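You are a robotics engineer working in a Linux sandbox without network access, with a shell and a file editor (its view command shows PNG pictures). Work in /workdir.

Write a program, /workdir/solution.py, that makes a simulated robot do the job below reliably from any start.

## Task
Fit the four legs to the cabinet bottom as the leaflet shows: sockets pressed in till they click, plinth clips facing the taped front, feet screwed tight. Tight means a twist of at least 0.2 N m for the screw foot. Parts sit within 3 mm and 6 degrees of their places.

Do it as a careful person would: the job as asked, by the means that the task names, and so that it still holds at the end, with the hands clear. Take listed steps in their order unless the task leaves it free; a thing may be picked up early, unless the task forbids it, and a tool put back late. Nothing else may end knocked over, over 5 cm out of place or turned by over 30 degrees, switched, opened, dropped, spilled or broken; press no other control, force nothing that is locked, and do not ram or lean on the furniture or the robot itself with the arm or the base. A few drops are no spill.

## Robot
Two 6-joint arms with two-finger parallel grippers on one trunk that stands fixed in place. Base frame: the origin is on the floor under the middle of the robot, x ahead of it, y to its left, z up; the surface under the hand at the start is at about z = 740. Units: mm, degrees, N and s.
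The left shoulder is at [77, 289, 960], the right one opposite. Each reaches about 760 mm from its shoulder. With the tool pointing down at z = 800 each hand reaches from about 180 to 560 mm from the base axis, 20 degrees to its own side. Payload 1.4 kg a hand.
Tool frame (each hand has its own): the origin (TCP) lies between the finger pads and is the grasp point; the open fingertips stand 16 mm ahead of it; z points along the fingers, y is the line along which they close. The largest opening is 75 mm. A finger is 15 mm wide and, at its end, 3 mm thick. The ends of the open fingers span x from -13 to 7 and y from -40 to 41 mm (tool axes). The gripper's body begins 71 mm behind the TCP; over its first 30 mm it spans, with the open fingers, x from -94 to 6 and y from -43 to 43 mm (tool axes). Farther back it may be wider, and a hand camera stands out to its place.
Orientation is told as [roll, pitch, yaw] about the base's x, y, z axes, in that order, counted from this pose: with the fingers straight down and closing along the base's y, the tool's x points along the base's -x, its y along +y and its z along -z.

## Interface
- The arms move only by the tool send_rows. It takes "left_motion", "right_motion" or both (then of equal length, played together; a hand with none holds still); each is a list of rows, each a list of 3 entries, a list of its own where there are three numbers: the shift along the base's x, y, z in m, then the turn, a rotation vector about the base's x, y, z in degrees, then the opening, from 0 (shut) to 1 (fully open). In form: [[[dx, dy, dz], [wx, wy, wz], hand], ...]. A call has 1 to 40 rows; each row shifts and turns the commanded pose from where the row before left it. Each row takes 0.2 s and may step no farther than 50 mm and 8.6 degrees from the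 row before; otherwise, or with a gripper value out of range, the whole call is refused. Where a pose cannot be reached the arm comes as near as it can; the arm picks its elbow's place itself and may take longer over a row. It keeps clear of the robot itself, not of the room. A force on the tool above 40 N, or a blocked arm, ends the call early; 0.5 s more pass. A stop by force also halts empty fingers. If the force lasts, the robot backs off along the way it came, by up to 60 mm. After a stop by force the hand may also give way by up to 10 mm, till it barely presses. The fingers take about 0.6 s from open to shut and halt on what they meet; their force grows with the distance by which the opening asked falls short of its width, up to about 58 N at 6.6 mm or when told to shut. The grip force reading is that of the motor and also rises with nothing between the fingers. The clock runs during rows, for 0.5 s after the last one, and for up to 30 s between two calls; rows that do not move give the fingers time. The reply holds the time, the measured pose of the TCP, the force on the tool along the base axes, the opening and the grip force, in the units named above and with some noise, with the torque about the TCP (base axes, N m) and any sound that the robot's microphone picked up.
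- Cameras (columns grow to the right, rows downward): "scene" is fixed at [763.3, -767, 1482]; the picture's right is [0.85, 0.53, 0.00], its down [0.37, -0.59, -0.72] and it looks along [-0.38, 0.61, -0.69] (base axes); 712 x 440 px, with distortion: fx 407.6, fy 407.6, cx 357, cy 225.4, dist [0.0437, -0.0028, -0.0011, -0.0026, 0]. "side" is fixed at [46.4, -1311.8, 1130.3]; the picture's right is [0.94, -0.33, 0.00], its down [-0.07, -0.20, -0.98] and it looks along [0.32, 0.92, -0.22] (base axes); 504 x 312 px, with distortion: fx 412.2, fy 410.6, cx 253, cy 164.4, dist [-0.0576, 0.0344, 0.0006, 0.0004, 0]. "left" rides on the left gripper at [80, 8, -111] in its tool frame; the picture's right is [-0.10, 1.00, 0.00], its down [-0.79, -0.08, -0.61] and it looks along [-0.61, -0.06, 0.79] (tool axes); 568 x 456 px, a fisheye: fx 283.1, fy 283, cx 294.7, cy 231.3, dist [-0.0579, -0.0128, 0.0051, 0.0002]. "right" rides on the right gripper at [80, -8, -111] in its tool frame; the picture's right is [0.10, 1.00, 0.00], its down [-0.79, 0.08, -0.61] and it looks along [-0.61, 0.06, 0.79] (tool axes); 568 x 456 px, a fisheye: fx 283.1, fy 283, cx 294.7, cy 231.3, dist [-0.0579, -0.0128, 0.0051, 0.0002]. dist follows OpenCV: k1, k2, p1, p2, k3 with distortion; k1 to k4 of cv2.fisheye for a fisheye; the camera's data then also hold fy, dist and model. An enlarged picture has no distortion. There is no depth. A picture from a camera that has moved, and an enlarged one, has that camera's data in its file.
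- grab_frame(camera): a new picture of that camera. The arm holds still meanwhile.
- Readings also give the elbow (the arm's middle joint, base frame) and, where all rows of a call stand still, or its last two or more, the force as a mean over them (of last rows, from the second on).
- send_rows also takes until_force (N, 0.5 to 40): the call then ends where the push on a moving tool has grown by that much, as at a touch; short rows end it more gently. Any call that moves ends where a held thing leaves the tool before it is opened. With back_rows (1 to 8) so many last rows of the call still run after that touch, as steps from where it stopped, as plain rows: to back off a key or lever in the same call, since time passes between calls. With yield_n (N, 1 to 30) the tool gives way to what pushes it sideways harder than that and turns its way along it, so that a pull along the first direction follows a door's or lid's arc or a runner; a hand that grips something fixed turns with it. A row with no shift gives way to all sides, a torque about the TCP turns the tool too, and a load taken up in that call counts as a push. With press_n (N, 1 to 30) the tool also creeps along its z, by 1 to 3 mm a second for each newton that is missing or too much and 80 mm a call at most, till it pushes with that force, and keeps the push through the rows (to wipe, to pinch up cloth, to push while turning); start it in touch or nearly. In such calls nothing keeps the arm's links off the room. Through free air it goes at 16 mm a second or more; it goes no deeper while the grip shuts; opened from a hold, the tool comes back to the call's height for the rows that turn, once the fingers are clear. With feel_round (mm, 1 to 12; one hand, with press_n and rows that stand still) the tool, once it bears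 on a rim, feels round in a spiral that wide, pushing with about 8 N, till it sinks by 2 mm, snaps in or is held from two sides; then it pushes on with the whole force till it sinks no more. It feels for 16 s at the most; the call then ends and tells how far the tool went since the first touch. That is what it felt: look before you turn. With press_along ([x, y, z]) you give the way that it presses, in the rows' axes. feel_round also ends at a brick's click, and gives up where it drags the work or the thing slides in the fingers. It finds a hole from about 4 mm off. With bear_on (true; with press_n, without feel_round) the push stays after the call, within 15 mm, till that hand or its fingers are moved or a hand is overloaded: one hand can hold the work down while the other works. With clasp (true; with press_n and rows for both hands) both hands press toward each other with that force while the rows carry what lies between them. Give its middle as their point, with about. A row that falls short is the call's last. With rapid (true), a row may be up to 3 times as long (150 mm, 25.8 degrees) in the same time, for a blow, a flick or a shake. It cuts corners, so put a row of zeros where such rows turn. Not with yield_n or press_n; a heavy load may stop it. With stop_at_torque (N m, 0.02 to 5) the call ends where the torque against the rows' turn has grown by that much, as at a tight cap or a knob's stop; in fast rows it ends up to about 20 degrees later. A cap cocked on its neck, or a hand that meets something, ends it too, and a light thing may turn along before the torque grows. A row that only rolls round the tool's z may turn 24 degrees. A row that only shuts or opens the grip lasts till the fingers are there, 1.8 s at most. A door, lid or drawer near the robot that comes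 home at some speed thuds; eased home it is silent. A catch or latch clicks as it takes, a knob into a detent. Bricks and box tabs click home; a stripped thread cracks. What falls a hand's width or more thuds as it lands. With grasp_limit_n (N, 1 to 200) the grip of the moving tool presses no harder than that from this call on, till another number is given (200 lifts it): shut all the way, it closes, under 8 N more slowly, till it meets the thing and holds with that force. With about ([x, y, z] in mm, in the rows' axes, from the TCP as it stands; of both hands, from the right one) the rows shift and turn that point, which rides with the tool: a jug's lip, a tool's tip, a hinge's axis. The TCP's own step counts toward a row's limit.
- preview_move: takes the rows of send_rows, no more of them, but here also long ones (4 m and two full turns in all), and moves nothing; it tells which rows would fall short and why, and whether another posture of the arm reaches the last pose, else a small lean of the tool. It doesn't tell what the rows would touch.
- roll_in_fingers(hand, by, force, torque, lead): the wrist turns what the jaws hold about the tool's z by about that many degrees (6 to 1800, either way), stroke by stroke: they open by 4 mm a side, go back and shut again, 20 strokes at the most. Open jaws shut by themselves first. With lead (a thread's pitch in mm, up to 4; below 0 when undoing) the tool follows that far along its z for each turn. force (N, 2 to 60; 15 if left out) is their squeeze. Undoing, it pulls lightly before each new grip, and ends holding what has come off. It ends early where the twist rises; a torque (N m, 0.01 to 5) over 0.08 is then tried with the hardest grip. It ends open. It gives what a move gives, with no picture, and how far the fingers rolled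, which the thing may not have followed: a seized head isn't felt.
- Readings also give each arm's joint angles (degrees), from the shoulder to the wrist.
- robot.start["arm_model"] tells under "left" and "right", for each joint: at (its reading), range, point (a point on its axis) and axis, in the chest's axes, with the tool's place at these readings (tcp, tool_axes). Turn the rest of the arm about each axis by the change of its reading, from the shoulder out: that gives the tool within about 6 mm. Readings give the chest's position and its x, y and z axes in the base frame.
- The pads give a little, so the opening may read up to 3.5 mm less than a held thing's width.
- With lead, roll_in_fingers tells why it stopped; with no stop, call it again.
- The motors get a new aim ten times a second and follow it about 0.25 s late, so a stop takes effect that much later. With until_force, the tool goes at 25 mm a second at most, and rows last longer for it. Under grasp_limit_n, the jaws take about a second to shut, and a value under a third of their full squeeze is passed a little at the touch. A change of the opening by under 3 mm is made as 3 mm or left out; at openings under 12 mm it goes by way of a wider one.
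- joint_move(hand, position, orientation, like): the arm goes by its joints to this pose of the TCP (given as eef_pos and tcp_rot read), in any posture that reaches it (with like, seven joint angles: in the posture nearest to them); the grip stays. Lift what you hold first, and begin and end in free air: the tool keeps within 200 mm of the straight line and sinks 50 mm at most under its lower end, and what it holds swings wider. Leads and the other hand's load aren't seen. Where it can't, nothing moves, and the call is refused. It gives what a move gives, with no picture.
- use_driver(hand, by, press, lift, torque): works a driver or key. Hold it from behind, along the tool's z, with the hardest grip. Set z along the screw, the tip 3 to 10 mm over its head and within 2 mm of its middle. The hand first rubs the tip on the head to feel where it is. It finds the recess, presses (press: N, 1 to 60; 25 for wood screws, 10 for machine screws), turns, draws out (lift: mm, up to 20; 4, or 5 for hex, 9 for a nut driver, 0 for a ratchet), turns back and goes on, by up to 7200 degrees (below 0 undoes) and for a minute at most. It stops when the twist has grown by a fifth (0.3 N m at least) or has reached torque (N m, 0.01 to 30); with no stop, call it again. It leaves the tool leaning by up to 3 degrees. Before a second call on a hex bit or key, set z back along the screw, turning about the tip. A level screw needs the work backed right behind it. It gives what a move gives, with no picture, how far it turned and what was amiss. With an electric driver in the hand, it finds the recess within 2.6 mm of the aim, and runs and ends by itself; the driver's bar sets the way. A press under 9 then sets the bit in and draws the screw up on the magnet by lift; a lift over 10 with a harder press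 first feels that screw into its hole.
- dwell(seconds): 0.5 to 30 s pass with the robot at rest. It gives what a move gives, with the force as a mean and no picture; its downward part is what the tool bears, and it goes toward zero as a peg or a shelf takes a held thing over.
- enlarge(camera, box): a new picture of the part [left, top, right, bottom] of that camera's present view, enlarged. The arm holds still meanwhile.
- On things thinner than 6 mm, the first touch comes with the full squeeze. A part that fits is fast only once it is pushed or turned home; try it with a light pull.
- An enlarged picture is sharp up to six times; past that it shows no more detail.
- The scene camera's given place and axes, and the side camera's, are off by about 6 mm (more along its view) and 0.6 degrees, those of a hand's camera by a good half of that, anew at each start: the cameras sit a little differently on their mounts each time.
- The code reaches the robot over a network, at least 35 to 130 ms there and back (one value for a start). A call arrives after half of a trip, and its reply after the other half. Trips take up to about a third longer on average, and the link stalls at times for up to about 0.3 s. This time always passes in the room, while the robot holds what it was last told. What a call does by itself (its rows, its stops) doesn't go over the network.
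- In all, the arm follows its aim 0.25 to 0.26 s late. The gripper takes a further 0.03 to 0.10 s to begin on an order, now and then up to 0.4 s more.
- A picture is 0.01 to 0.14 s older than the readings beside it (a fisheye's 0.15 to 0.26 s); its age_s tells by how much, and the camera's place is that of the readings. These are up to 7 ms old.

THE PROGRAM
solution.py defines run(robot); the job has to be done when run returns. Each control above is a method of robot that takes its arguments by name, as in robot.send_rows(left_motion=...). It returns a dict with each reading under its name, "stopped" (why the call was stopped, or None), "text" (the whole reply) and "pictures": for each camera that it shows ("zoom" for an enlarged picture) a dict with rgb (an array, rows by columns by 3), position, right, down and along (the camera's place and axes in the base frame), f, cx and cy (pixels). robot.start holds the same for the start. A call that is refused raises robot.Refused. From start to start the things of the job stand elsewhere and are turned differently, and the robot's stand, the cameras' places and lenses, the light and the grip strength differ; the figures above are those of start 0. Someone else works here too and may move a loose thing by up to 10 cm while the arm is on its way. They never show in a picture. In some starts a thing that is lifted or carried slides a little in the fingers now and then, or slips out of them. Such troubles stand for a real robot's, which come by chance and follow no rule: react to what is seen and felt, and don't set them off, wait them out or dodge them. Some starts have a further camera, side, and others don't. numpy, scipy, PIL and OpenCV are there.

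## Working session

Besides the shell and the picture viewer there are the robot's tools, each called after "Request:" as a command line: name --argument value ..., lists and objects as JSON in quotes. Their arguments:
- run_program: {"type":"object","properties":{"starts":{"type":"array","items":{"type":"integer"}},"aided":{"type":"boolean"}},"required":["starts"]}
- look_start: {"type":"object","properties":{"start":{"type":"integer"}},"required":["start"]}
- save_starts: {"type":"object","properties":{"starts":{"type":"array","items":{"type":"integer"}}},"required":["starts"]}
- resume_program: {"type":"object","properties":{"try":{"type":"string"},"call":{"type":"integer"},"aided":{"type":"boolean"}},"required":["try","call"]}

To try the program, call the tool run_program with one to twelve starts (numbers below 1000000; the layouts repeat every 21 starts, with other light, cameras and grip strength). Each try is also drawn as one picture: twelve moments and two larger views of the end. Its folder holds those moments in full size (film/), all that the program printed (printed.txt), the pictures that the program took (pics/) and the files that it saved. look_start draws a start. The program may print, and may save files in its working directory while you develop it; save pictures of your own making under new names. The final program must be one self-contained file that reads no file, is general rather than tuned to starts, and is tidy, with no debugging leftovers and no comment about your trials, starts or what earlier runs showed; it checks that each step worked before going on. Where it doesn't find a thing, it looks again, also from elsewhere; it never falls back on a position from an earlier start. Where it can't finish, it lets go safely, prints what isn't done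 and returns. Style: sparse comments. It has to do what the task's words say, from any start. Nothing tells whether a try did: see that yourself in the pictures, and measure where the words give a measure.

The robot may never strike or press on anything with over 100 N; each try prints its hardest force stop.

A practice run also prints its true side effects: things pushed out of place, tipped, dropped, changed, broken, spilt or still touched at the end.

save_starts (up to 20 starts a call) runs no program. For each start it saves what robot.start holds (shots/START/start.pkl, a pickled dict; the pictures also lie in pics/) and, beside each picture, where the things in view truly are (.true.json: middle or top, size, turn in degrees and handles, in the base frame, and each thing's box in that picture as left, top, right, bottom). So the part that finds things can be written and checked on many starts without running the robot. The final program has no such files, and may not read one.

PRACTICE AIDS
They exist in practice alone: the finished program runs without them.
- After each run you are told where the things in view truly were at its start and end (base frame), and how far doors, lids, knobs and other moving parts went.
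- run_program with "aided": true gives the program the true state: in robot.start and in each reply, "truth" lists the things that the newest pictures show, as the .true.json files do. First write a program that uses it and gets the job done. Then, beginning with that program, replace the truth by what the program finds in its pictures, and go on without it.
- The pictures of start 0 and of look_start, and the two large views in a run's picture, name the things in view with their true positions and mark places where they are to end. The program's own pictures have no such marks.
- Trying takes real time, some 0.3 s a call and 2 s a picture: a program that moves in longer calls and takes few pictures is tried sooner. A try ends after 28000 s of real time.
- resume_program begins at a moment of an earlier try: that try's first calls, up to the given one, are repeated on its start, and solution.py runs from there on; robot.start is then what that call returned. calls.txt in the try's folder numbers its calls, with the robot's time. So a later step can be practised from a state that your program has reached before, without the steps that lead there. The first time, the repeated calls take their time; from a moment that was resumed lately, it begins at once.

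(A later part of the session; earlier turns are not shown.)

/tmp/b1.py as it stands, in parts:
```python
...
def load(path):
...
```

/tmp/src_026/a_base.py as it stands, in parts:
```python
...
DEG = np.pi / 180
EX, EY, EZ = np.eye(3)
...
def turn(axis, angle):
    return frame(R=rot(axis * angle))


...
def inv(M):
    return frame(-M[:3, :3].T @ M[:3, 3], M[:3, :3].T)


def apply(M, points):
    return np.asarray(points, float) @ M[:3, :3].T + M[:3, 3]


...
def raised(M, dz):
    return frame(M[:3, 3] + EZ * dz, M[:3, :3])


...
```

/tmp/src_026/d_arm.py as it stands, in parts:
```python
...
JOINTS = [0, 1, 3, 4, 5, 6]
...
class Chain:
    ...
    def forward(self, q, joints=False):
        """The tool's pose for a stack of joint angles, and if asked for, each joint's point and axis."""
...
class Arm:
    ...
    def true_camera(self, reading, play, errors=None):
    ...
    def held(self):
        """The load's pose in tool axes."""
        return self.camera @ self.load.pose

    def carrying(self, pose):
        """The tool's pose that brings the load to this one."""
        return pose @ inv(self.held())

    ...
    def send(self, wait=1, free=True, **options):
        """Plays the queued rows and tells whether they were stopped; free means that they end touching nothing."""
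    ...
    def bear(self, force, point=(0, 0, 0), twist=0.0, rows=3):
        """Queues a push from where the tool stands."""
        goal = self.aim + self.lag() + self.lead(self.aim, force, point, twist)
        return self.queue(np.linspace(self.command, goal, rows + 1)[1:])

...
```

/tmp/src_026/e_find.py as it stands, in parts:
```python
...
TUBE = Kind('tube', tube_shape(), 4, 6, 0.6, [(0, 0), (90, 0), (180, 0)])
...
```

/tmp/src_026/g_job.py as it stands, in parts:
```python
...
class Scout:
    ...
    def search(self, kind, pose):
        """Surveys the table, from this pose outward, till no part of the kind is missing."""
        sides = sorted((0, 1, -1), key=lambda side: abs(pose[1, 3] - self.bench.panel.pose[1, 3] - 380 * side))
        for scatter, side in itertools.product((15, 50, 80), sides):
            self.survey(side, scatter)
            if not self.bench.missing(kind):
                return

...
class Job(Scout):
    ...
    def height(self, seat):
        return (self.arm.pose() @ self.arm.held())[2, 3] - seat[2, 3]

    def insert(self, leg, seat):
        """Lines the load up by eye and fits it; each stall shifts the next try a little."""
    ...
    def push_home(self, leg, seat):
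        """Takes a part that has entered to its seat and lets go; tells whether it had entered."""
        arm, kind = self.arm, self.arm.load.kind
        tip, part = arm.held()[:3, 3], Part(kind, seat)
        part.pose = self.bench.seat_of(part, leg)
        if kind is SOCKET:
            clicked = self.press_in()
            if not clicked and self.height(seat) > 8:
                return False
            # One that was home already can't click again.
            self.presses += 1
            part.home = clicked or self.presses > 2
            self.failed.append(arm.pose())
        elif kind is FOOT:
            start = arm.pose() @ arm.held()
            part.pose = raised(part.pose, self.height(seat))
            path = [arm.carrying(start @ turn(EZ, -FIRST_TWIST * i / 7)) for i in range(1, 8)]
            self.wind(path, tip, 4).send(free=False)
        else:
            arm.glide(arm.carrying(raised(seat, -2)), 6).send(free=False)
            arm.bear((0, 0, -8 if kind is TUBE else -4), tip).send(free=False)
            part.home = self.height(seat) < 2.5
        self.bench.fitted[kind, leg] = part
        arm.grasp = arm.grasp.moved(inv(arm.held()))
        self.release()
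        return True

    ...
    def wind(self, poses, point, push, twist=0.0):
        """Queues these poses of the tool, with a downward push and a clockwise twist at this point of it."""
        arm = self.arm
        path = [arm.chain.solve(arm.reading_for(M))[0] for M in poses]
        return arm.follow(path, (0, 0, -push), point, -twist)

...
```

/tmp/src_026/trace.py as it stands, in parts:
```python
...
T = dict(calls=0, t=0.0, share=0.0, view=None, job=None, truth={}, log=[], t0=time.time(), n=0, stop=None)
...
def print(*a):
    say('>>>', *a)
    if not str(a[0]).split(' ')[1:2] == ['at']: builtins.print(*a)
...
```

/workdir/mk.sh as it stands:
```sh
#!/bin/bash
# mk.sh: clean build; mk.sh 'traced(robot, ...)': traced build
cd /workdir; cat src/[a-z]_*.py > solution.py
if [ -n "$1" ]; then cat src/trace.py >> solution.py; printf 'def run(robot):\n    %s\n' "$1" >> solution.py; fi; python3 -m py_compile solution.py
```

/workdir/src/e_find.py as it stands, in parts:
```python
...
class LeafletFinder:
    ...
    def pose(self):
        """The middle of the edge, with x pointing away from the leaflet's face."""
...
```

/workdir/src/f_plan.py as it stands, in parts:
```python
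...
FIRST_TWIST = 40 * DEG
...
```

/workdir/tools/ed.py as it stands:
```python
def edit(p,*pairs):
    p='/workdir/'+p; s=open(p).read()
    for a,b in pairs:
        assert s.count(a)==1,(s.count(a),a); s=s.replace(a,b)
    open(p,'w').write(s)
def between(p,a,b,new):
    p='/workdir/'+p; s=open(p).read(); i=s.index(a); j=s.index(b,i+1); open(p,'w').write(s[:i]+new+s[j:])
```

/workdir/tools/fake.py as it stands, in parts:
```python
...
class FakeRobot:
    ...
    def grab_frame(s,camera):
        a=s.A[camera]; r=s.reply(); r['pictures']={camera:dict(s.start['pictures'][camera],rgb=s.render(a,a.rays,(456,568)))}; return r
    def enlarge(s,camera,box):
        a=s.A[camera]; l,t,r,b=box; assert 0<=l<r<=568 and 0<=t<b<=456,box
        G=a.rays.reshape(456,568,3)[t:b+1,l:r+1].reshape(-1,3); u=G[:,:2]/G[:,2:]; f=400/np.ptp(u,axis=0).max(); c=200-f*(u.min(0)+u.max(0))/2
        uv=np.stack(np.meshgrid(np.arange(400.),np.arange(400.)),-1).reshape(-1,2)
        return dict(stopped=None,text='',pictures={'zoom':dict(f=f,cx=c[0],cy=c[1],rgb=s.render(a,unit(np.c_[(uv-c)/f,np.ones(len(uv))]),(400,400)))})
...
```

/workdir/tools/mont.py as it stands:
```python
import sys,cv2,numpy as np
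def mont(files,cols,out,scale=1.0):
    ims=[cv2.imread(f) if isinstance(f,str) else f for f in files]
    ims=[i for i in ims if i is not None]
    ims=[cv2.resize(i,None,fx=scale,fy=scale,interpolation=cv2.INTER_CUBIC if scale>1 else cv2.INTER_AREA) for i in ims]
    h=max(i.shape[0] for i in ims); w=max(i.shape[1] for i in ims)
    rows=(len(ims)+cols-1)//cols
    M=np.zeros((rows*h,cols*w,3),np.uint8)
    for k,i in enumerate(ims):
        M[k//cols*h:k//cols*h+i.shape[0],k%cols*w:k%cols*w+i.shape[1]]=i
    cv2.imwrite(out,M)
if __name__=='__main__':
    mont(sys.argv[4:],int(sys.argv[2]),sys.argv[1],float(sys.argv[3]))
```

View /workdir/v/m.png

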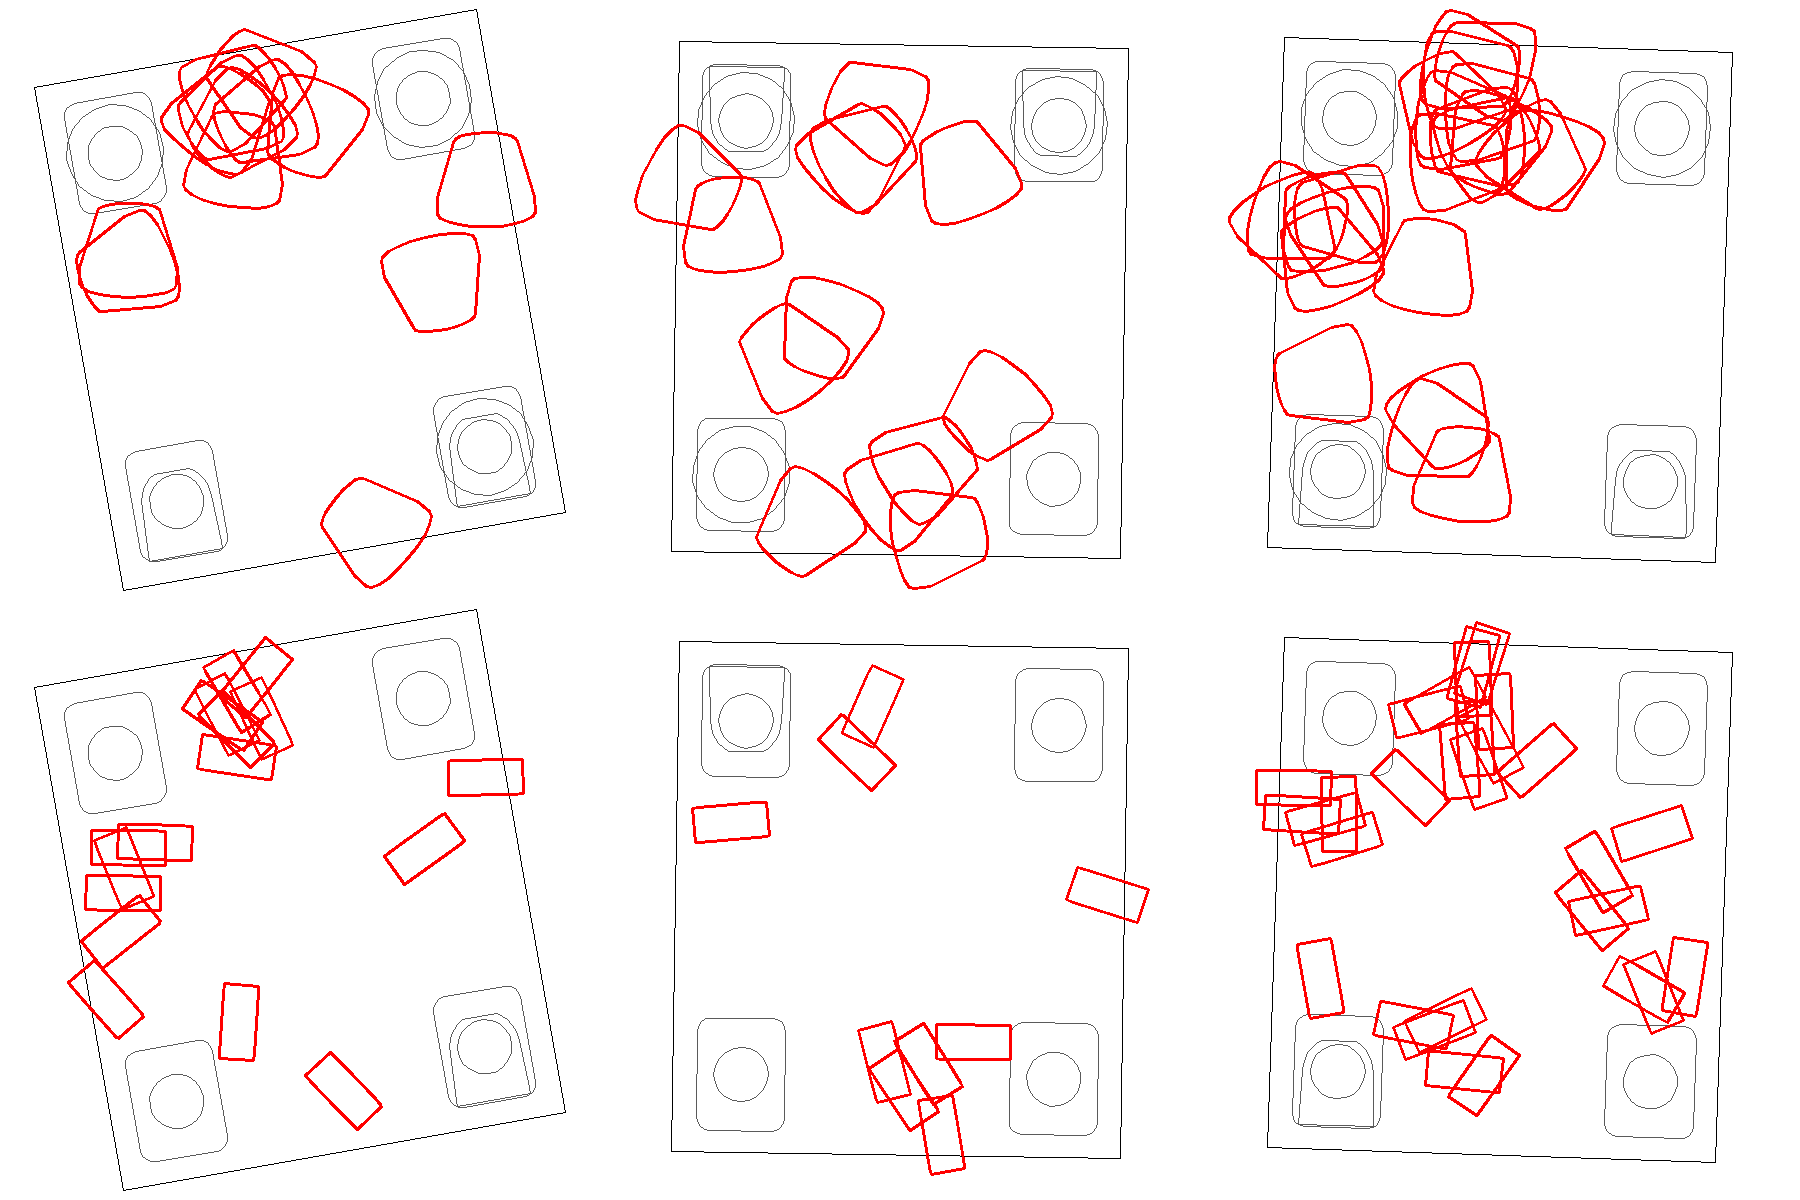

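```bash
cd /workdir && python3 - <<'E'
import sys; sys.path.insert(0,'tools')
from ed import *
edit('src/g_job.py',
("""            start = arm.pose() @ arm.held()
            part.pose = raised(part.pose, self.height(seat))
            path = [arm.carrying(start @ turn(EZ, -FIRST_TWIST * i / 7)) for i in range(1, 8)]
            self.wind(path, tip, 4).send(free=False)
""","""            # Only a chamfer guides it till the thread takes, so the push comes before the turn.
            part.pose = raised(part.pose, self.height(seat))
            arm.bear((0, 0, -8), tip).send(free=False)
            start = arm.pose() @ arm.held()
            path = [arm.carrying(start @ turn(EZ, -FIRST_TWIST * i / 7)) for i in range(1, 8)]
            self.wind(path, tip, 8).send(free=False)
"""))
E
cat > /tmp/tw.py <<'E'
import re,glob,sys,numpy as np
for d in sorted(glob.glob('runs/%s_start*'%sys.argv[1])):
    L=open(d+'/dev.txt').read().split('\n'); out=[]
    for i,l in enumerate(L):
        if ' tight ' in l:
            j=max(k for k in range(i) if ' stroke' in L[k])
            Ts=[float(re.search(r'T(-?[\d.]+)',x)[1]) for x in L[j:i] if ' turn ' in x or 'release' in x]
            out.append('%s n%d max%.2f end%.2f z%s'%(l.split()[3][0],len(Ts),max(Ts or [0]),(Ts or [0])[-1],l.split()[4]))
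    print(d[5:],' | '.join(out))
E
python3 /tmp/tw.py 026; grep -B22 -m2 ' tight' runs/026_start44/dev.txt | cut -c1-120; ./mk.sh 'traced(robot, "/workdir/runs/026_start67/state0555.pkl")'
```

```text
026_start42 T n44 max0.78 end0.78 z0.1 | T n44 max0.69 end0.69 z0.2 | T n44 max0.58 end0.58 z0.3 | T n39 max0.61 end0.61 z0.2
026_start43 T n48 max0.72 end0.72 z0.1 | T n41 max0.64 end0.64 z0.2 | T n36 max0.68 end0.68 z0.0 | T n38 max0.60 end0.60 z0.0
026_start44 T n50 max0.60 end0.60 z0.1 | T n50 max0.58 end0.58 z0.1 | T n35 max0.68 end0.68 z0.1 | T n41 max0.58 end0.58 z0.0
026_start50 T n61 max0.53 end0.53 z0.1 | T n53 max0.57 end0.57 z0.2 | T n37 max0.65 end0.65 z0.2 | T n41 max0.67 end0.67 z0.1
026_start53 T n50 max0.67 end0.67 z0.0 | T n62 max0.57 end0.57 z0.1 | T n41 max0.64 end0.64 z0.0 | T n46 max0.60 end0.60 z0.0
026_start54 T n53 max0.64 end0.64 z0.2 | T n47 max0.81 end0.81 z0.1 | T n37 max0.71 end0.71 z0.3 | T n37 max0.58 end0.58 z0.2
026_start58 T n49 max0.58 end0.58 z0.2 | T n49 max0.58 end0.58 z0.1 | T n43 max0.61 end0.61 z0.0 | T n33 max0.69 end0.69 z0.2
026_start61 T n37 max0.76 end0.76 z0.2 | T n42 max0.62 end0.62 z0.2 | T n42 max0.54 end0.54 z0.0 | T n40 max0.67 end0.67 z0.2
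026_start66 T n49 max0.58 end0.58 z0.1 | T n43 max0.68 end0.68 z0.2 | T n37 max0.59 end0.59 z0.2 | T n40 max0.55 end0.55 z0.0
026_start67 T n45 max0.72 end0.72 z0.2 | T n40 max0.88 end0.88 z0.2 | T n40 max0.61 end0.61 z0.2
026_start77 T n36 max0.60 end0.60 z0.2 | T n45 max0.72 end0.72 z0.3 | T n35 max0.62 end0.62 z0.3 | T n37 max0.65 end0.65 z0.0
026_start80 T n57 max0.67 end0.67 z0.1 | T n51 max0.62 end0.62 z0.1 | T n40 max0.60 end0.60 z0.2 | T n35 max0.63 end0.63 z0.2
 306  624    turn 3 [ -0.7 -11.3] F[-1.3 -0.7  2.7] T0.07 w55.5
 307  629    turn 20 [  1.7 100.2] F[-0.3  0.7  1.9] T-0.05 w56.6
 307  629  squeeze True F[-0.3  0.7  1.9] T-0.05 w56.6
 308  631    turn 4 [ -1.  -14.9] F[ 2.2 -1.2  1.9] T0.09 w56.6
 309  632    turn 4 [ -0.4 -14.8] F[ 2.9 -2.5  2.2] T0.11 w56.6
 310  634    turn 4 [ -0.2 -14.9] F[ 1.5 -0.3  1. ] T0.08 w56.6
 311  636    turn 4 [ -0.6 -14.8] F[-1.   0.1  2.2] T0.08 w56.6
 312  637    turn 4 [ -0.3 -15.4] F[-1.8 -1.   2.2] T0.04 w56.6
 313  639    turn 4 [ -0.2 -14.9] F[-2.1 -0.2  1.6] T0.12 w56.6
 314  640    turn 3 [  0.3 -10.1] F[ 0.2 -0.2  2.5] T0.11 w56.6
 315  645    turn 20 [ 1.9 99.7] F[ 2.3 -2.3  1.5] T0.00 w56.2
 315  645  squeeze True F[ 2.3 -2.3  1.5] T0.00 w56.2
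 316  648    turn 4 [ -1.  -13.9] F[ 0.3 -1.6  1.4] T0.30 w56.2
 317  649    turn 1 [-1.3 -2.1] F[ 1.7 -2.2  4.8] T0.32 w56.2
 318  650    turn 1 [-0.1 -1.9] F[ 1.4 -1.3  6. ] T0.33 w56.2
 319  651    turn 1 [-0.1 -1.9] F[ 2.3 -2.1  4.9] T0.39 w56.2
 320  652    turn 1 [ 0.2 -2.1] F[ 4.7 -2.6  5.2] T0.37 w56.2
 321  654    turn 1 [-0.3 -2. ] F[ 1.8 -1.1  4.9] T0.41 w56.2
 322  655    turn 1 [ 0.  -2.1] F[ 2.6 -1.5  4.6] T0.40 w56.2
 323  656    turn 1 [ 0.4 -1.8] F[ 3.9 -2.4  5.1] T0.46 w56.2
 324  657    turn 1 [-0.4 -1.1] F[ 1.2 -2.1  4.4] T0.60 w56.2
 324  657  release None F[ 1.2 -2.1  4.4] T0.60 w56.2
 325  662  tight True 0.1
--
 379  836    turn 4 [ -0.9 -14.7] F[-7.1 -5.1  2.4] T0.10 w55.5
 380  837    turn 4 [  0.3 -14.9] F[-0.7 -1.6  2.4] T0.09 w55.5
 381  839    turn 4 [  0.3 -15. ] F[-2.6 -2.4  1.5] T0.11 w55.5
 382  844    turn 21 [  0.7 103.8] F[-3.   0.2  0.4] T0.03 w55.9
 382  844  squeeze True F[-3.   0.2  0.4] T0.03 w55.9
 383  846    turn 4 [ -1. -15.] F[3.4 1.  2.3] T0.11 w55.9
 384  848    turn 4 [ -0.3 -14.8] F[3.6 1.9 1. ] T0.09 w55.9
 385  849    turn 4 [ -0.  -14.4] F[5.6 2.  2.7] T0.28 w55.9
 386  851    turn 1 [-1.4 -2.1] F[2.9 0.6 3.6] T0.19 w55.9
 387  852    turn 1 [ 0.2 -2.9] F[2.4 1.  4.1] T0.29 w55.9
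 388  853    turn 1 [-0.3 -1.8] F[3.5 0.3 4.2] T0.26 w55.9
 389  854    turn 1 [ 0.  -1.6] F[4.5 0.4 5.1] T0.26 w55.9
 390  855    turn 1 [-0.1 -1.6] F[3.1 0.9 4.1] T0.29 w55.9
 391  856    turn 1 [ 0.  -1.8] F[2.4 0.2 4. ] T0.31 w55.9
 392  858    turn 1 [ 0.  -1.7] F[ 1.6 -0.6  4.3] T0.32 w55.9
 393  859    turn 1 [ 0.  -1.7] F[ 1.1 -1.   3.2] T0.36 w55.9
 394  860    turn 1 [ 0.1 -1.8] F[ 1.7 -1.3  3.6] T0.34 w55.9
 395  861    turn 1 [-0.1 -1.7] F[0.7 0.1 4.7] T0.40 w55.9
 396  862    turn 1 [-0.4 -2.1] F[-1.6 -1.7  5.1] T0.35 w55.9
 397  864    turn 1 [-0.3 -1.4] F[-2.1 -1.6  4.5] T0.45 w55.9
 398  865    turn 1 [ 0.6 -1.2] F[-0.3  0.3  3. ] T0.58 w55.9
 398  865  release None F[-0.3  0.3  3. ] T0.58 w55.9
 399  869  tight True 0.1
```

Request:
resume_program --try "026_start67" --call 555

```text
start 67: the program ran to its end; ended at 1538 s after 110 calls; force stops 0; side effects: none; picture: runs/027_start67/film.png
truly, at the start (base frame, mm): bottom panel middle [455.0, -19.0, 749.0], turned -81.0 degrees; leg tube middle [340.0, -254.0, 797.0], turned -90.0 degrees; leg tube middle [404.0, -254.0, 797.0], turned -90.0 degrees; leg tube middle [468.0, -255.0, 797.0], turned -90.0 degrees; leg tube middle [554.0, -305.0, 797.0], turned -134.0 degrees; plinth clip middle [362.0, 332.0, 759.0], turned -76.0 degrees; plinth clip middle [385.0, 240.0, 759.0], turned -76.0 degrees; leg socket middle [586.0, 377.0, 767.0], turned 10.0 degrees; leg socket middle [572.0, 286.0, 770.0], turned -76.0 degrees; leg socket middle [481.0, 354.0, 770.0], turned 82.0 degrees; leg socket middle [477.0, 263.0, 770.0], turned -76.0 degrees; screw foot middle [313.0, -358.0, 771.0], turned 81.0 degrees; screw foot middle [402.0, -400.0, 771.0], turned -90.0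 degrees; screw foot middle [468.0, -335.0, 771.0], turned -90.0 degrees; screw foot middle [476.0, -469.0, 764.0], turned 165.0 degrees; leg board middle [435.0, -319.0, 749.0], turned -90.0 degrees
truly, at the end (base frame, mm): bottom panel middle [452.0, -18.0, 749.0], turned -82.0 degrees; leg tube middle [542.0, 88.0, 810.0], turned -81.0 degrees; leg tube middle [362.0, -124.0, 810.0], turned -84.0 degrees; leg tube middle [336.0, 58.0, 810.0], turned -83.0 degrees; leg tube middle [569.0, -94.0, 810.0], turned -140.0 degrees; plinth clip middle [331.0, 58.0, 796.0], turned -83.0 degrees; plinth clip middle [357.0, -124.0, 795.0], turned -82.0 degrees; leg socket middle [336.0, 58.0, 767.0], turned -82.0 degrees; leg socket middle [362.0, -124.0, 767.0], turned -82.0 degrees; leg socket middle [542.0, 88.0, 767.0], turned 98.0 degrees; leg socket middle [568.0, -94.0, 767.0], turned -82.0 degrees; screw foot middle [336.0, 58.0, 862.0], turned 121.0 degrees; screw foot middle [362.0, -124.0, 862.0], turned -20.0 degrees; screw foot middle [569.0, -93.0, 863.0], turned -19.0 degrees; screw foot middle [542.0, 88.0, 862.0], turned -48.0 degrees; leg board middle [435.0, -319.0, 749.0], turned -90.0 degrees
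All four legs are fitted.
```

```bash
cd /workdir && grep -v "   turn\|squeeze" runs/027_start67/dev.txt | cut -c1-180
```

```text
 568 1284 survey (0, 15) f(345 -22 l180)
 568 1284 == foot (-92, -104) real 3414
 568 1284  choose (345.4 -21.5 802.2 y104.1 l179.5) r(345 -23 792 h60 t60 r0 room55) w37 cpu 1.5
 570 1291  loose [-0.9 -0.3  0.5 -0.4  0.2  2.2] 0.76 
 570 1291  choose (344.5 -21.8 802.7 y126.8 l179.1) r(344 -24 792 h62 t49 r0 room71) w37 cpu 1.3
 573 1298  reach True [-2.2 -0.4  1.3  0.2 -0.1  0.1]
 575 1301  dest (False, np.False_, '(472.4 -149.7 788.1 y-5.2 l92.0)', 'r(471 -140 792 h-80 t-38 r0 room53)') cpu 0.8
 577 1308  load False [ 0.2  0.2 -0.1 -0.5 -0.6 -0.1] 0.82 
 579 1311  release (112.3 2.0 30.3 y75.0 l91.3) F[-1.8  0.2  2.4] T0.00 w36.6
 580 1314 >>> foot at (-92, -104): it was left to settle.
 594 1341 survey (0, 15) f(476 -134 l76)
 594 1341  choose (481.0 -155.3 774.7 y123.8 l76.1) r(473 -119 785 h103 t-16 r0 room24) w57 cpu 0.1
 596 1347  loose [-1.6 -0.8  3.2  1.   0.4  0.4] 0.90 
 596 1347  choose (479.4 -156.1 777.9 y124.3 l75.1) r(471 -120 789 h103 t-15 r0 room27) w57 cpu 0.1
 599 1352  reach True [-1.9 -1.4 -2.3 -0.3  0.3 -0.3]
 601 1355  dest (True, True, '(335.2 33.6 840.0 y99.8 l0.0)', 'r(335 34 877 h79 t60 r-0 room87)') cpu 0.0
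 603 1359  load False [-0.1 -0.3  0.3  0.9 -0.5 -0.3] 0.86 
 603 1359  seat [-2.2  0.8  0.6  0.   0.   0. ] 0.86 [-1.4  0.4  0.6 -0.2 -0.4  0.3]
 609 1367  sink True [-0.9 -0.8 21.  -0.1 -0.   0.1] -> [ 0.7  0.1 16.  -0.  -0.  -0.3] calls 1 F[-1.8 -2.1  4.1] T-0.05 w55.1
 611 1371  release (-91.3 -104.9 96.5 y139.3 l0.6) F[ 1.4 -0.5  7.6] T0.13 w55.1
 613 1374  fitted True [-2.   0.1 16.5 -0.4 -0.2  0.2] 0.91 
 613 1374  stroke r(337 31 881 h135 t5 r0 room26) span 190
 615 1379  fitted True [-1.6 -0.  17.  -0.7 -0.8  6.1] 0.82 
 617 1383  reach True [-0.4 -0.1  2.1 -0.1 -0.2  0.1]
 656 1520  release None F[ 0.5 -1.3  4.5] T0.60 w56.3
 657 1524  tight True 0.2
 658 1524  fitted True [-1.2  0.   0.7 -0.4  0.  -7. ] 0.83 
 660 1527 panel [-0.5  0.5  0.   0.   0.  -0. ] 0.87
 660 1527 == square (92, -104) real 4254
 662 1530  fitted True [ 0.6  0.6  0.4  0.  -1.5 -0.5] 0.92 
 662 1530 == square (-92, -104) real 4262
 664 1534  fitted True [ 0.6  0.6  0.1  0.4 -1.5 -1. ] 0.91 
 665 1538 >>> All four legs are fitted.
 665 1538 END real 4277
```

View /workdir/runs/027_start67/film.png

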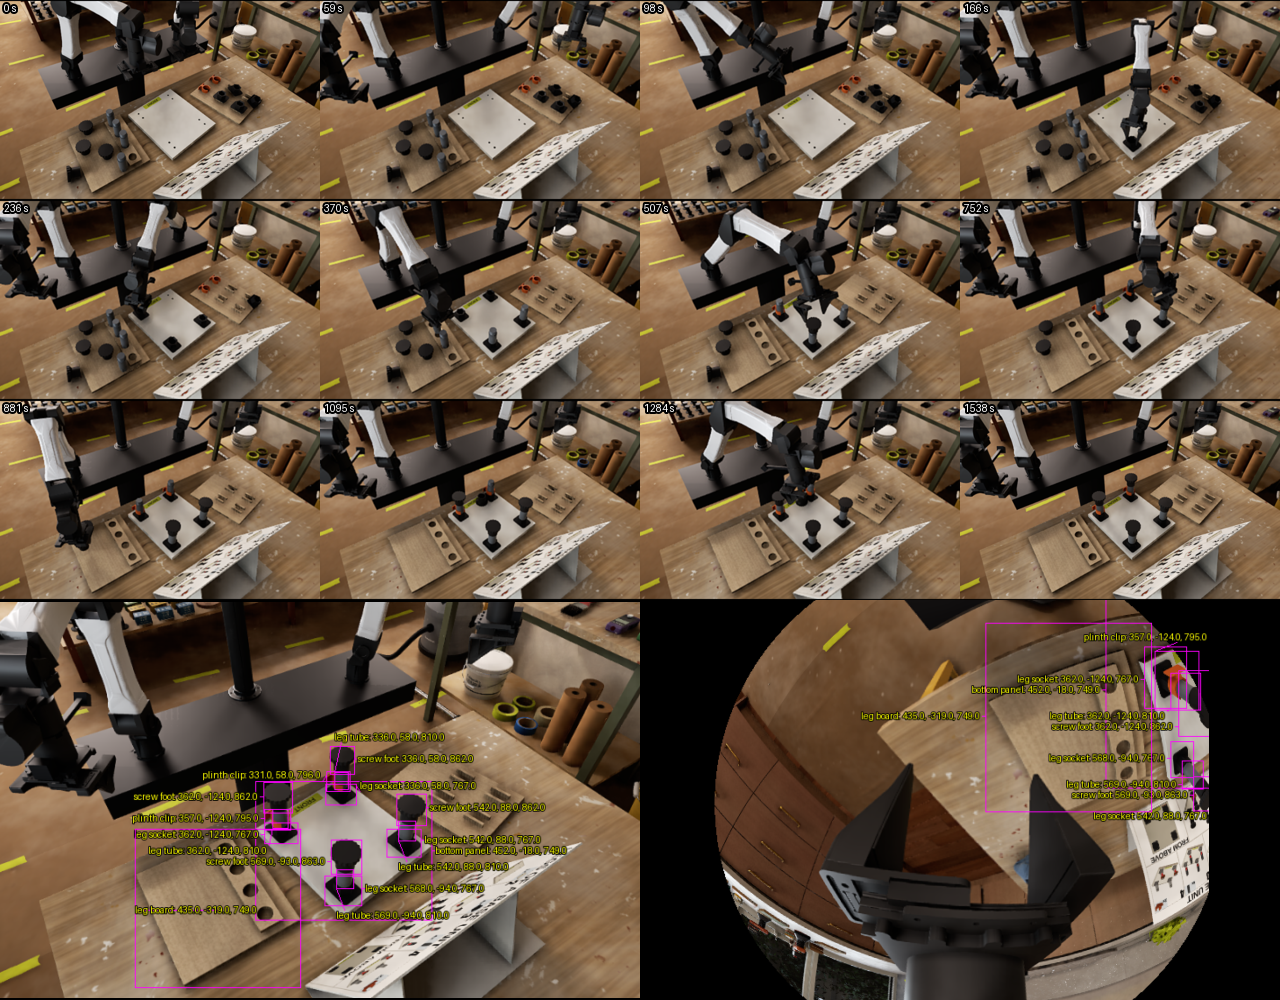

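```bash
cd /workdir && grep -B8 -A14 "slipped" runs/018_start34/dev.txt | cut -c1-190; grep -l "left the\|slid out\|leaves" runs/*/dev.txt | head; ls runs | wc -l; grep -c . /dev/null; grep -h "   ! " runs/0[12]*/dev.txt | sed 's/^ *[0-9]* *[0-9]* *! //; s/row [0-9]*/row N/; s/[0-9.]\+/N/g' | cut -c1-90 | sort | uniq -c | sort -rn | head -20
```

```text
 500 1193  load False [ 0.4  0.4 -0.8  0.6  1.2  0.1] 0.76 TRUE d[-4.6 20.1 -0.3] y-50.0 t74
 502 1196  release (110.5 2.5 18.2 y-174.0 l73.5) F[-0.2  1.6  1.6] T-0.06 w55.4
 503 1199  choose (515.7 -74.7 776.0 y86.6 l73.8) l(522 -38 789 h80 t-39 r0 room20) w57 cpu 0.1
 506 1209  loose [ 4.2  2.6  1.4 -0.1 -0.2  0.9] 0.86 TRUE d[-7.2 16.2 -1.5] y-57.0 t74
 506 1209  choose (519.9 -72.1 777.4 y87.3 l73.9) l(526 -35 791 h81 t-39 r-0 room20) w57 cpu 0.1
 508 1213  reach True [ 1.7 -0.4  5.7 -0.2 -1.2  0.1]
 509 1215  squeeze True F[-2.   0.3  1.9] T-0.01 w55.4
 510 1216    ! stopped in row 4 (left hand): the held thing left the tool; the commanded pose is now the  
 510 1216 >>> foot at (92, -104): it slipped out of the fingers.
 510 1216  release None F[-2.5  0.3  0.8] T0.04 w0.0
 524 1243 survey (0, 15) f(523 -48 l75)
 524 1243  choose (516.8 -67.9 775.3 y57.2 l74.6) l(527 -33 788 h68 t-29 r-14 room28) w57 cpu 0.1
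 527 1253  loose [-0.4 -0.3  2.5 -0.4  1.3  0.3] 0.79 TRUE d[-5.9 17.9 -1.3] y-65.0 t75
 527 1253  choose (516.4 -68.2 777.8 y58.4 l75.4) l(527 -33 790 h69 t-30 r-15 room28) w57 cpu 0.1
 530 1258  reach True [-2.3  1.8 -0.7 -0.1  0.1 -0.2]
 531 1260  squeeze True F[ 2.3 -0.6  0.8] T0.03 w56.5
 532 1261  dest (True, True, '(416.6 -37.9 840.0 y-10.0 l0.0)', 'l(414 -37 879 h-11 t45 r-0 room112)') cpu 0.0
 534 1265  load False [ 0.7 -0.3  0.2  0.3 -1.  -1. ] 0.82 TRUE d[-4.  23.  -0.5] y-167.0 t0
 534 1265  seat [-1.3  6.   0.2  0.   0.   0. ] 0.82 [-1.1  6.   0.2 -0.  -0.1  0.2]
 537 1270  sink True [ 0.1  0.5 21.6 -0.4  0.3  0.2] -> [-0.2 -0.7 16.1 -0.1 -0.3  0.1] calls 1 F[-0.6  0.4  4.2] T0.01 w56.5
 538 1272  release (86.6 -107.5 97.1 y50.5 l0.2) F[-0.7 -0.1  2.5] T0.09 w56.5
 540 1275  fitted [-2.3  5.1 17.   0.1  0.7 -0.8] 0.75 TRUE d[-3.6 23.9 -1. ] y154.0 t0
 540 1275  stroke l(414 -40 881 h40 t5 r0 room27) span 190
runs/018_start34/dev.txt
87
0
    204 None snap
     90 stopped in row N (right hand): the torque grew by the amount asked; the commanded pose is 
     68 stopped in row N (left hand): the torque grew by the amount asked; the commanded pose is  
     61 stopped in row N (left hand): the arm was blocked; the commanded pose is now the measured 
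      9 stopped in row N (right hand): the arm was blocked; the commanded pose is now the measured
      7 stopped in row N (left hand): the torque grew by the amount asked; the commanded pose is n
      2 None pop
      1 stopped in row N (right hand): the force on the tool changed by as much as was asked; the 
      1 stopped in row N (left hand): the held thing left the tool; the commanded pose is now the 
      1 None thud
```

```bash
cd /workdir && cat > solution.py <<'E'
def run(robot):
    r = robot.start
    print({k: v for k, v in r.items() if k not in ('pictures', 'text', 'truth', 'arm_model')})
    for cam in ('scene', 'side', 'right', 'left'):
        try:
            robot.grab_frame(camera=cam)
        except Exception as e:
            print(cam, e)
    robot.enlarge(camera='scene', box=[280, 100, 520, 300])
    try:
        robot.enlarge(camera='side', box=[200, 90, 360, 220])
    except Exception as e:
        print(e)
E
grep -n "^46[0-4]\b\|^ *46[0-4]" runs/025_start55/calls.txt | cut -c1-150
```

```text
460:460 1130.7 s send_rows
461:461 1131.9 s send_rows
462:462 1133.1 s send_rows
463:463 1135.8 s send_rows
464:464 1139.4 s send_rows
```

Request:
resume_program --try "025_start55" --call 462 --aided true

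```text
start 55: the program ran to its end; ended at 1133 s after 6 calls; force stops 0; side effects: legs foot0 is still touched; picture: runs/028_start55/film.png
truly, at the start (base frame, mm): bottom panel middle [535.0, 52.0, 749.0], turned -104.0 degrees; leg tube middle [389.0, -195.0, 797.0], turned -90.0 degrees; leg tube middle [535.0, -311.0, 797.0], turned -97.0 degrees; leg tube middle [484.0, -252.0, 797.0], turned 9.0 degrees; leg tube middle [678.0, -206.0, 788.0], turned -136.0 degrees; plinth clip middle [387.0, 405.0, 759.0], turned -85.0 degrees; plinth clip middle [395.0, 310.0, 759.0], turned -85.0 degrees; leg socket middle [579.0, 423.0, 770.0], turned -85.0 degrees; leg socket middle [587.0, 328.0, 770.0], turned -85.0 degrees; leg socket middle [481.0, 414.0, 770.0], turned -85.0 degrees; leg socket middle [490.0, 319.0, 770.0], turned -85.0 degrees; screw foot middle [386.0, -275.0, 771.0], turned -90.0 degrees; screw foot middle [452.0, -341.0, 771.0], turned -90.0 degrees; screw foot middle [646.0, -313.0, 764.0], turned -121.0 degrees; screw foot middle [560.0, -468.0, 762.0], turned -88.0 degrees; socket board middle [494.0, 355.0, 750.0], turned -85.0 degrees
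truly, at the end (base frame, mm): bottom panel middle [533.0, 53.0, 749.0], turned -104.0 degrees; leg tube middle [656.0, 118.0, 810.0], turned -41.0 degrees; leg tube middle [612.0, -60.0, 810.0], turned -100.0 degrees; leg tube middle [453.0, 168.0, 810.0], turned 18.0 degrees; leg tube middle [410.0, -12.0, 810.0], turned -104.0 degrees; plinth clip middle [404.0, -10.0, 796.0], turned -104.0 degrees; plinth clip middle [447.0, 169.0, 796.0], turned -104.0 degrees; leg socket middle [612.0, -60.0, 767.0], turned -104.0 degrees; leg socket middle [655.0, 118.0, 767.0], turned -103.0 degrees; leg socket middle [410.0, -12.0, 767.0], turned -104.0 degrees; leg socket middle [453.0, 167.0, 767.0], turned -104.0 degrees; screw foot middle [657.0, 116.0, 862.0], turned -23.0 degrees; screw foot middle [453.0, 168.0, 862.0], turned -13.0 degrees; screw foot middle [515.0, -37.0, 782.0], turned -57.0 degrees; screw foot middle [612.0, -60.0, 862.0], turned -24.0 degrees; leg board middle [485.0, -260.0, 749.0], turned -90.0 degrees
{'stopped': None, 't': 1133.1, 'left_eef_pos': [525.3, -21.4, 806.3], 'left_tcp_rot': [-1.0, 43.6, 79.0], 'left_ft_force': [1.1, -1.7, 3.0], 'left_mean force': [2.35, -0.92, 2.57], 'left_ft_torque': [-0.03, -0.13, 0.0], 'left_gripper_width': 74.7, 'left_grip_force': 0.1, 'left_joint angles': [19.8, 70.7, 0.0, 51.0, 48.6, 47.2, 103.0], 'left_elbow': [313.0, 209.1, 1047.0], 'right_eef_pos': [236.2, -441.2, 981.5], 'right_tcp_rot': [-3.6, -4.5, -39.0], 'right_ft_force': [0.5, 0.0, 1.0], 'right_mean force': [0.98, -0.49, 0.58], 'right_ft_torque': [0.0, -0.02, 0.02], 'right_gripper_width': 74.7, 'right_grip_force': 0.0, 'right_joint angles': [-36.4, -4.5, 0.0, 108.0, 72.2, 93.8, 2.6], 'right_elbow': [59.2, -300.1, 1222.9], "left joints allow a turn about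 the tool's z of": [40.0, -10.0], 'the left forearm leant on something, up to 6 N': '', 'chest position': [-0.0, -0.0, 960.0], 'chest axes': [[1.0, 0.0, 0.0002], [0.0, 1.0, 0.0], [-0.0002, 0.0, 1.0]]}
```

```bash
cd /workdir && ./mk.sh; ls runs/028_start55/pics | tail; cat > /tmp/lean.py <<'E'
import pickle,glob,sys,collections,re
keys=collections.Counter()
for d in sorted(glob.glob('runs/*_start*')):
    if d[5:8]<sys.argv[1]: continue
    try: log=pickle.load(open(d+'/log.pkl','rb'))
    except: continue
    if isinstance(log,dict): continue
    for c,n,k,r in log:
        for key,v in r.items():
            keys[re.sub(r'[\d.]+','N',key)]+=1
            if 'lean' in key or 'touch' in key or 'struck' in key: 
                h='left' if 'left' in key else 'right'; print(d[5:],c,key,r[h+'_eef_pos'],r[h+'_tcp_rot'],r[h+'_joint angles'])
for k,v in keys.most_common(): print(v,k)
E
python3 /tmp/lean.py 012
```

```text
521_side.json
521_side.png
522_right.json
522_right.png
523_left.json
523_left.png
524_zoom.json
524_zoom.png
525_zoom.json
525_zoom.png
025_start55 462 the left forearm leant on something, up to 6 N [525.3, -21.4, 806.3] [-1.0, 43.6, 79.0] [19.8, 70.7, 0.0, 51.0, 48.6, 47.2, 103.0]
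025_start55 463 the left forearm leant on something, up to 5 N [514.4, -14.3, 837.9] [4.1, 42.6, 82.4] [19.6, 67.0, 0.0, 50.4, 57.2, 47.5, 102.5]
28000 stopped
22401 t
22401 left_eef_pos
22401 left_tcp_rot
22401 left_ft_force
22401 left_ft_torque
22401 left_gripper_width
22401 left_grip_force
22401 left_joint angles
22401 left_elbow
22401 right_eef_pos
22401 right_tcp_rot
22401 right_ft_force
22401 right_ft_torque
22401 right_gripper_width
22401 right_grip_force
22401 right_joint angles
22401 right_elbow
22401 chest position
22401 chest axes
21255 truth
14017 left_mean force
14017 right_mean force
11604 left joints allow a turn about the tool's z of
10797 right joints allow a turn about the tool's z of
3478 stops so far
2959 N times; it has an f, cx and cy of its own
2640 taken
215 heard
137 stopped in row N (left hand)
100 stopped in row N (right hand)
6 left hand out of reach, approached as far as the arm can
2 the left forearm leant on something, up to N N
1 right hand out of reach, approached as far as the arm can
```

```bash
cd /workdir && python3 tools/mont.py v/m.png 2 1.3 runs/028_start55/pics/524_zoom.png runs/028_start55/pics/525_zoom.png; cat > /tmp/w1.py <<'E'
__name__='x'; exec(open('/tmp/b1.py').read())
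job=load(sorted(glob.glob('runs/025_start55/state*.pkl'))[-4]); a=job.arms[0]
q=np.array([19.8, 70.7, 0.0, 51.0, 48.6, 47.2, 103.0])[JOINTS]*DEG
M,P,A=a.chain.forward(q,True); print(M,P,A,a.chain.links,a.chain.wrist,apply(M,a.chain.wrist))
C=a.true_camera(M,a.play)@inv(a.camera); print(C)
for (k,l),p in job.bench.fitted.items():
    if k is TUBE: print(l,p.pose[:3,3], apply(inv(C),p.pose[:3,3]+EZ*122))
print(apply(inv(M),P))
E
python3 /tmp/w1.py
```

```text
[[ -0.14  -0.98  -0.11 525.83]
 [ -0.71   0.18  -0.68 -21.2 ]
 [  0.69  -0.01  -0.72 806.67]
 [  0.     0.     0.     1.  ]] [[  60.1   300.    919.1 ]
 [  78.88  293.2   960.  ]
 [ 313.33  208.87 1047.23]
 [ 539.1   127.51  969.54]
 [ 587.52  110.12  903.2 ]
 [ 546.87   99.29  871.06]] [[ 0.    0.   -1.  ]
 [ 0.34  0.94  0.  ]
 [ 0.34  0.94  0.  ]
 [ 0.34  0.94 -0.  ]
 [ 0.93 -0.33  0.17]
 [ 0.11  0.68  0.72]] (263.9812872155904, 252.2470614298609, 74.05625993115186) [ -44.     -0.04 -166.28] [550.88 123.3  896.56]
[[ -0.15  -0.99  -0.08 528.75]
 [ -0.74   0.17  -0.65 -31.  ]
 [  0.66  -0.04  -0.75 799.34]
 [  0.     0.     0.     1.  ]]
(-92, 104) [653.92 117.69 762.  ] [ -73.14 -101.55 -171.12]
(92, 104) [622.38 -63.58 762.  ] [  65.6  -100.83  -50.26]
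(-92, -104) [449.   153.34 762.  ] [ -68.7   106.3  -177.46]
(92, -104) [417.46 -27.93 762.  ] [ 70.03 107.03 -56.6 ]
[[ -85.92  514.07 -247.1 ]
 [ -55.45  493.83 -274.19]
 [  32.18  246.92 -306.51]
 [   5.03   11.31 -220.6 ]
 [ -35.13  -38.53 -166.29]
 [ -44.     -0.04 -131.04]]
```

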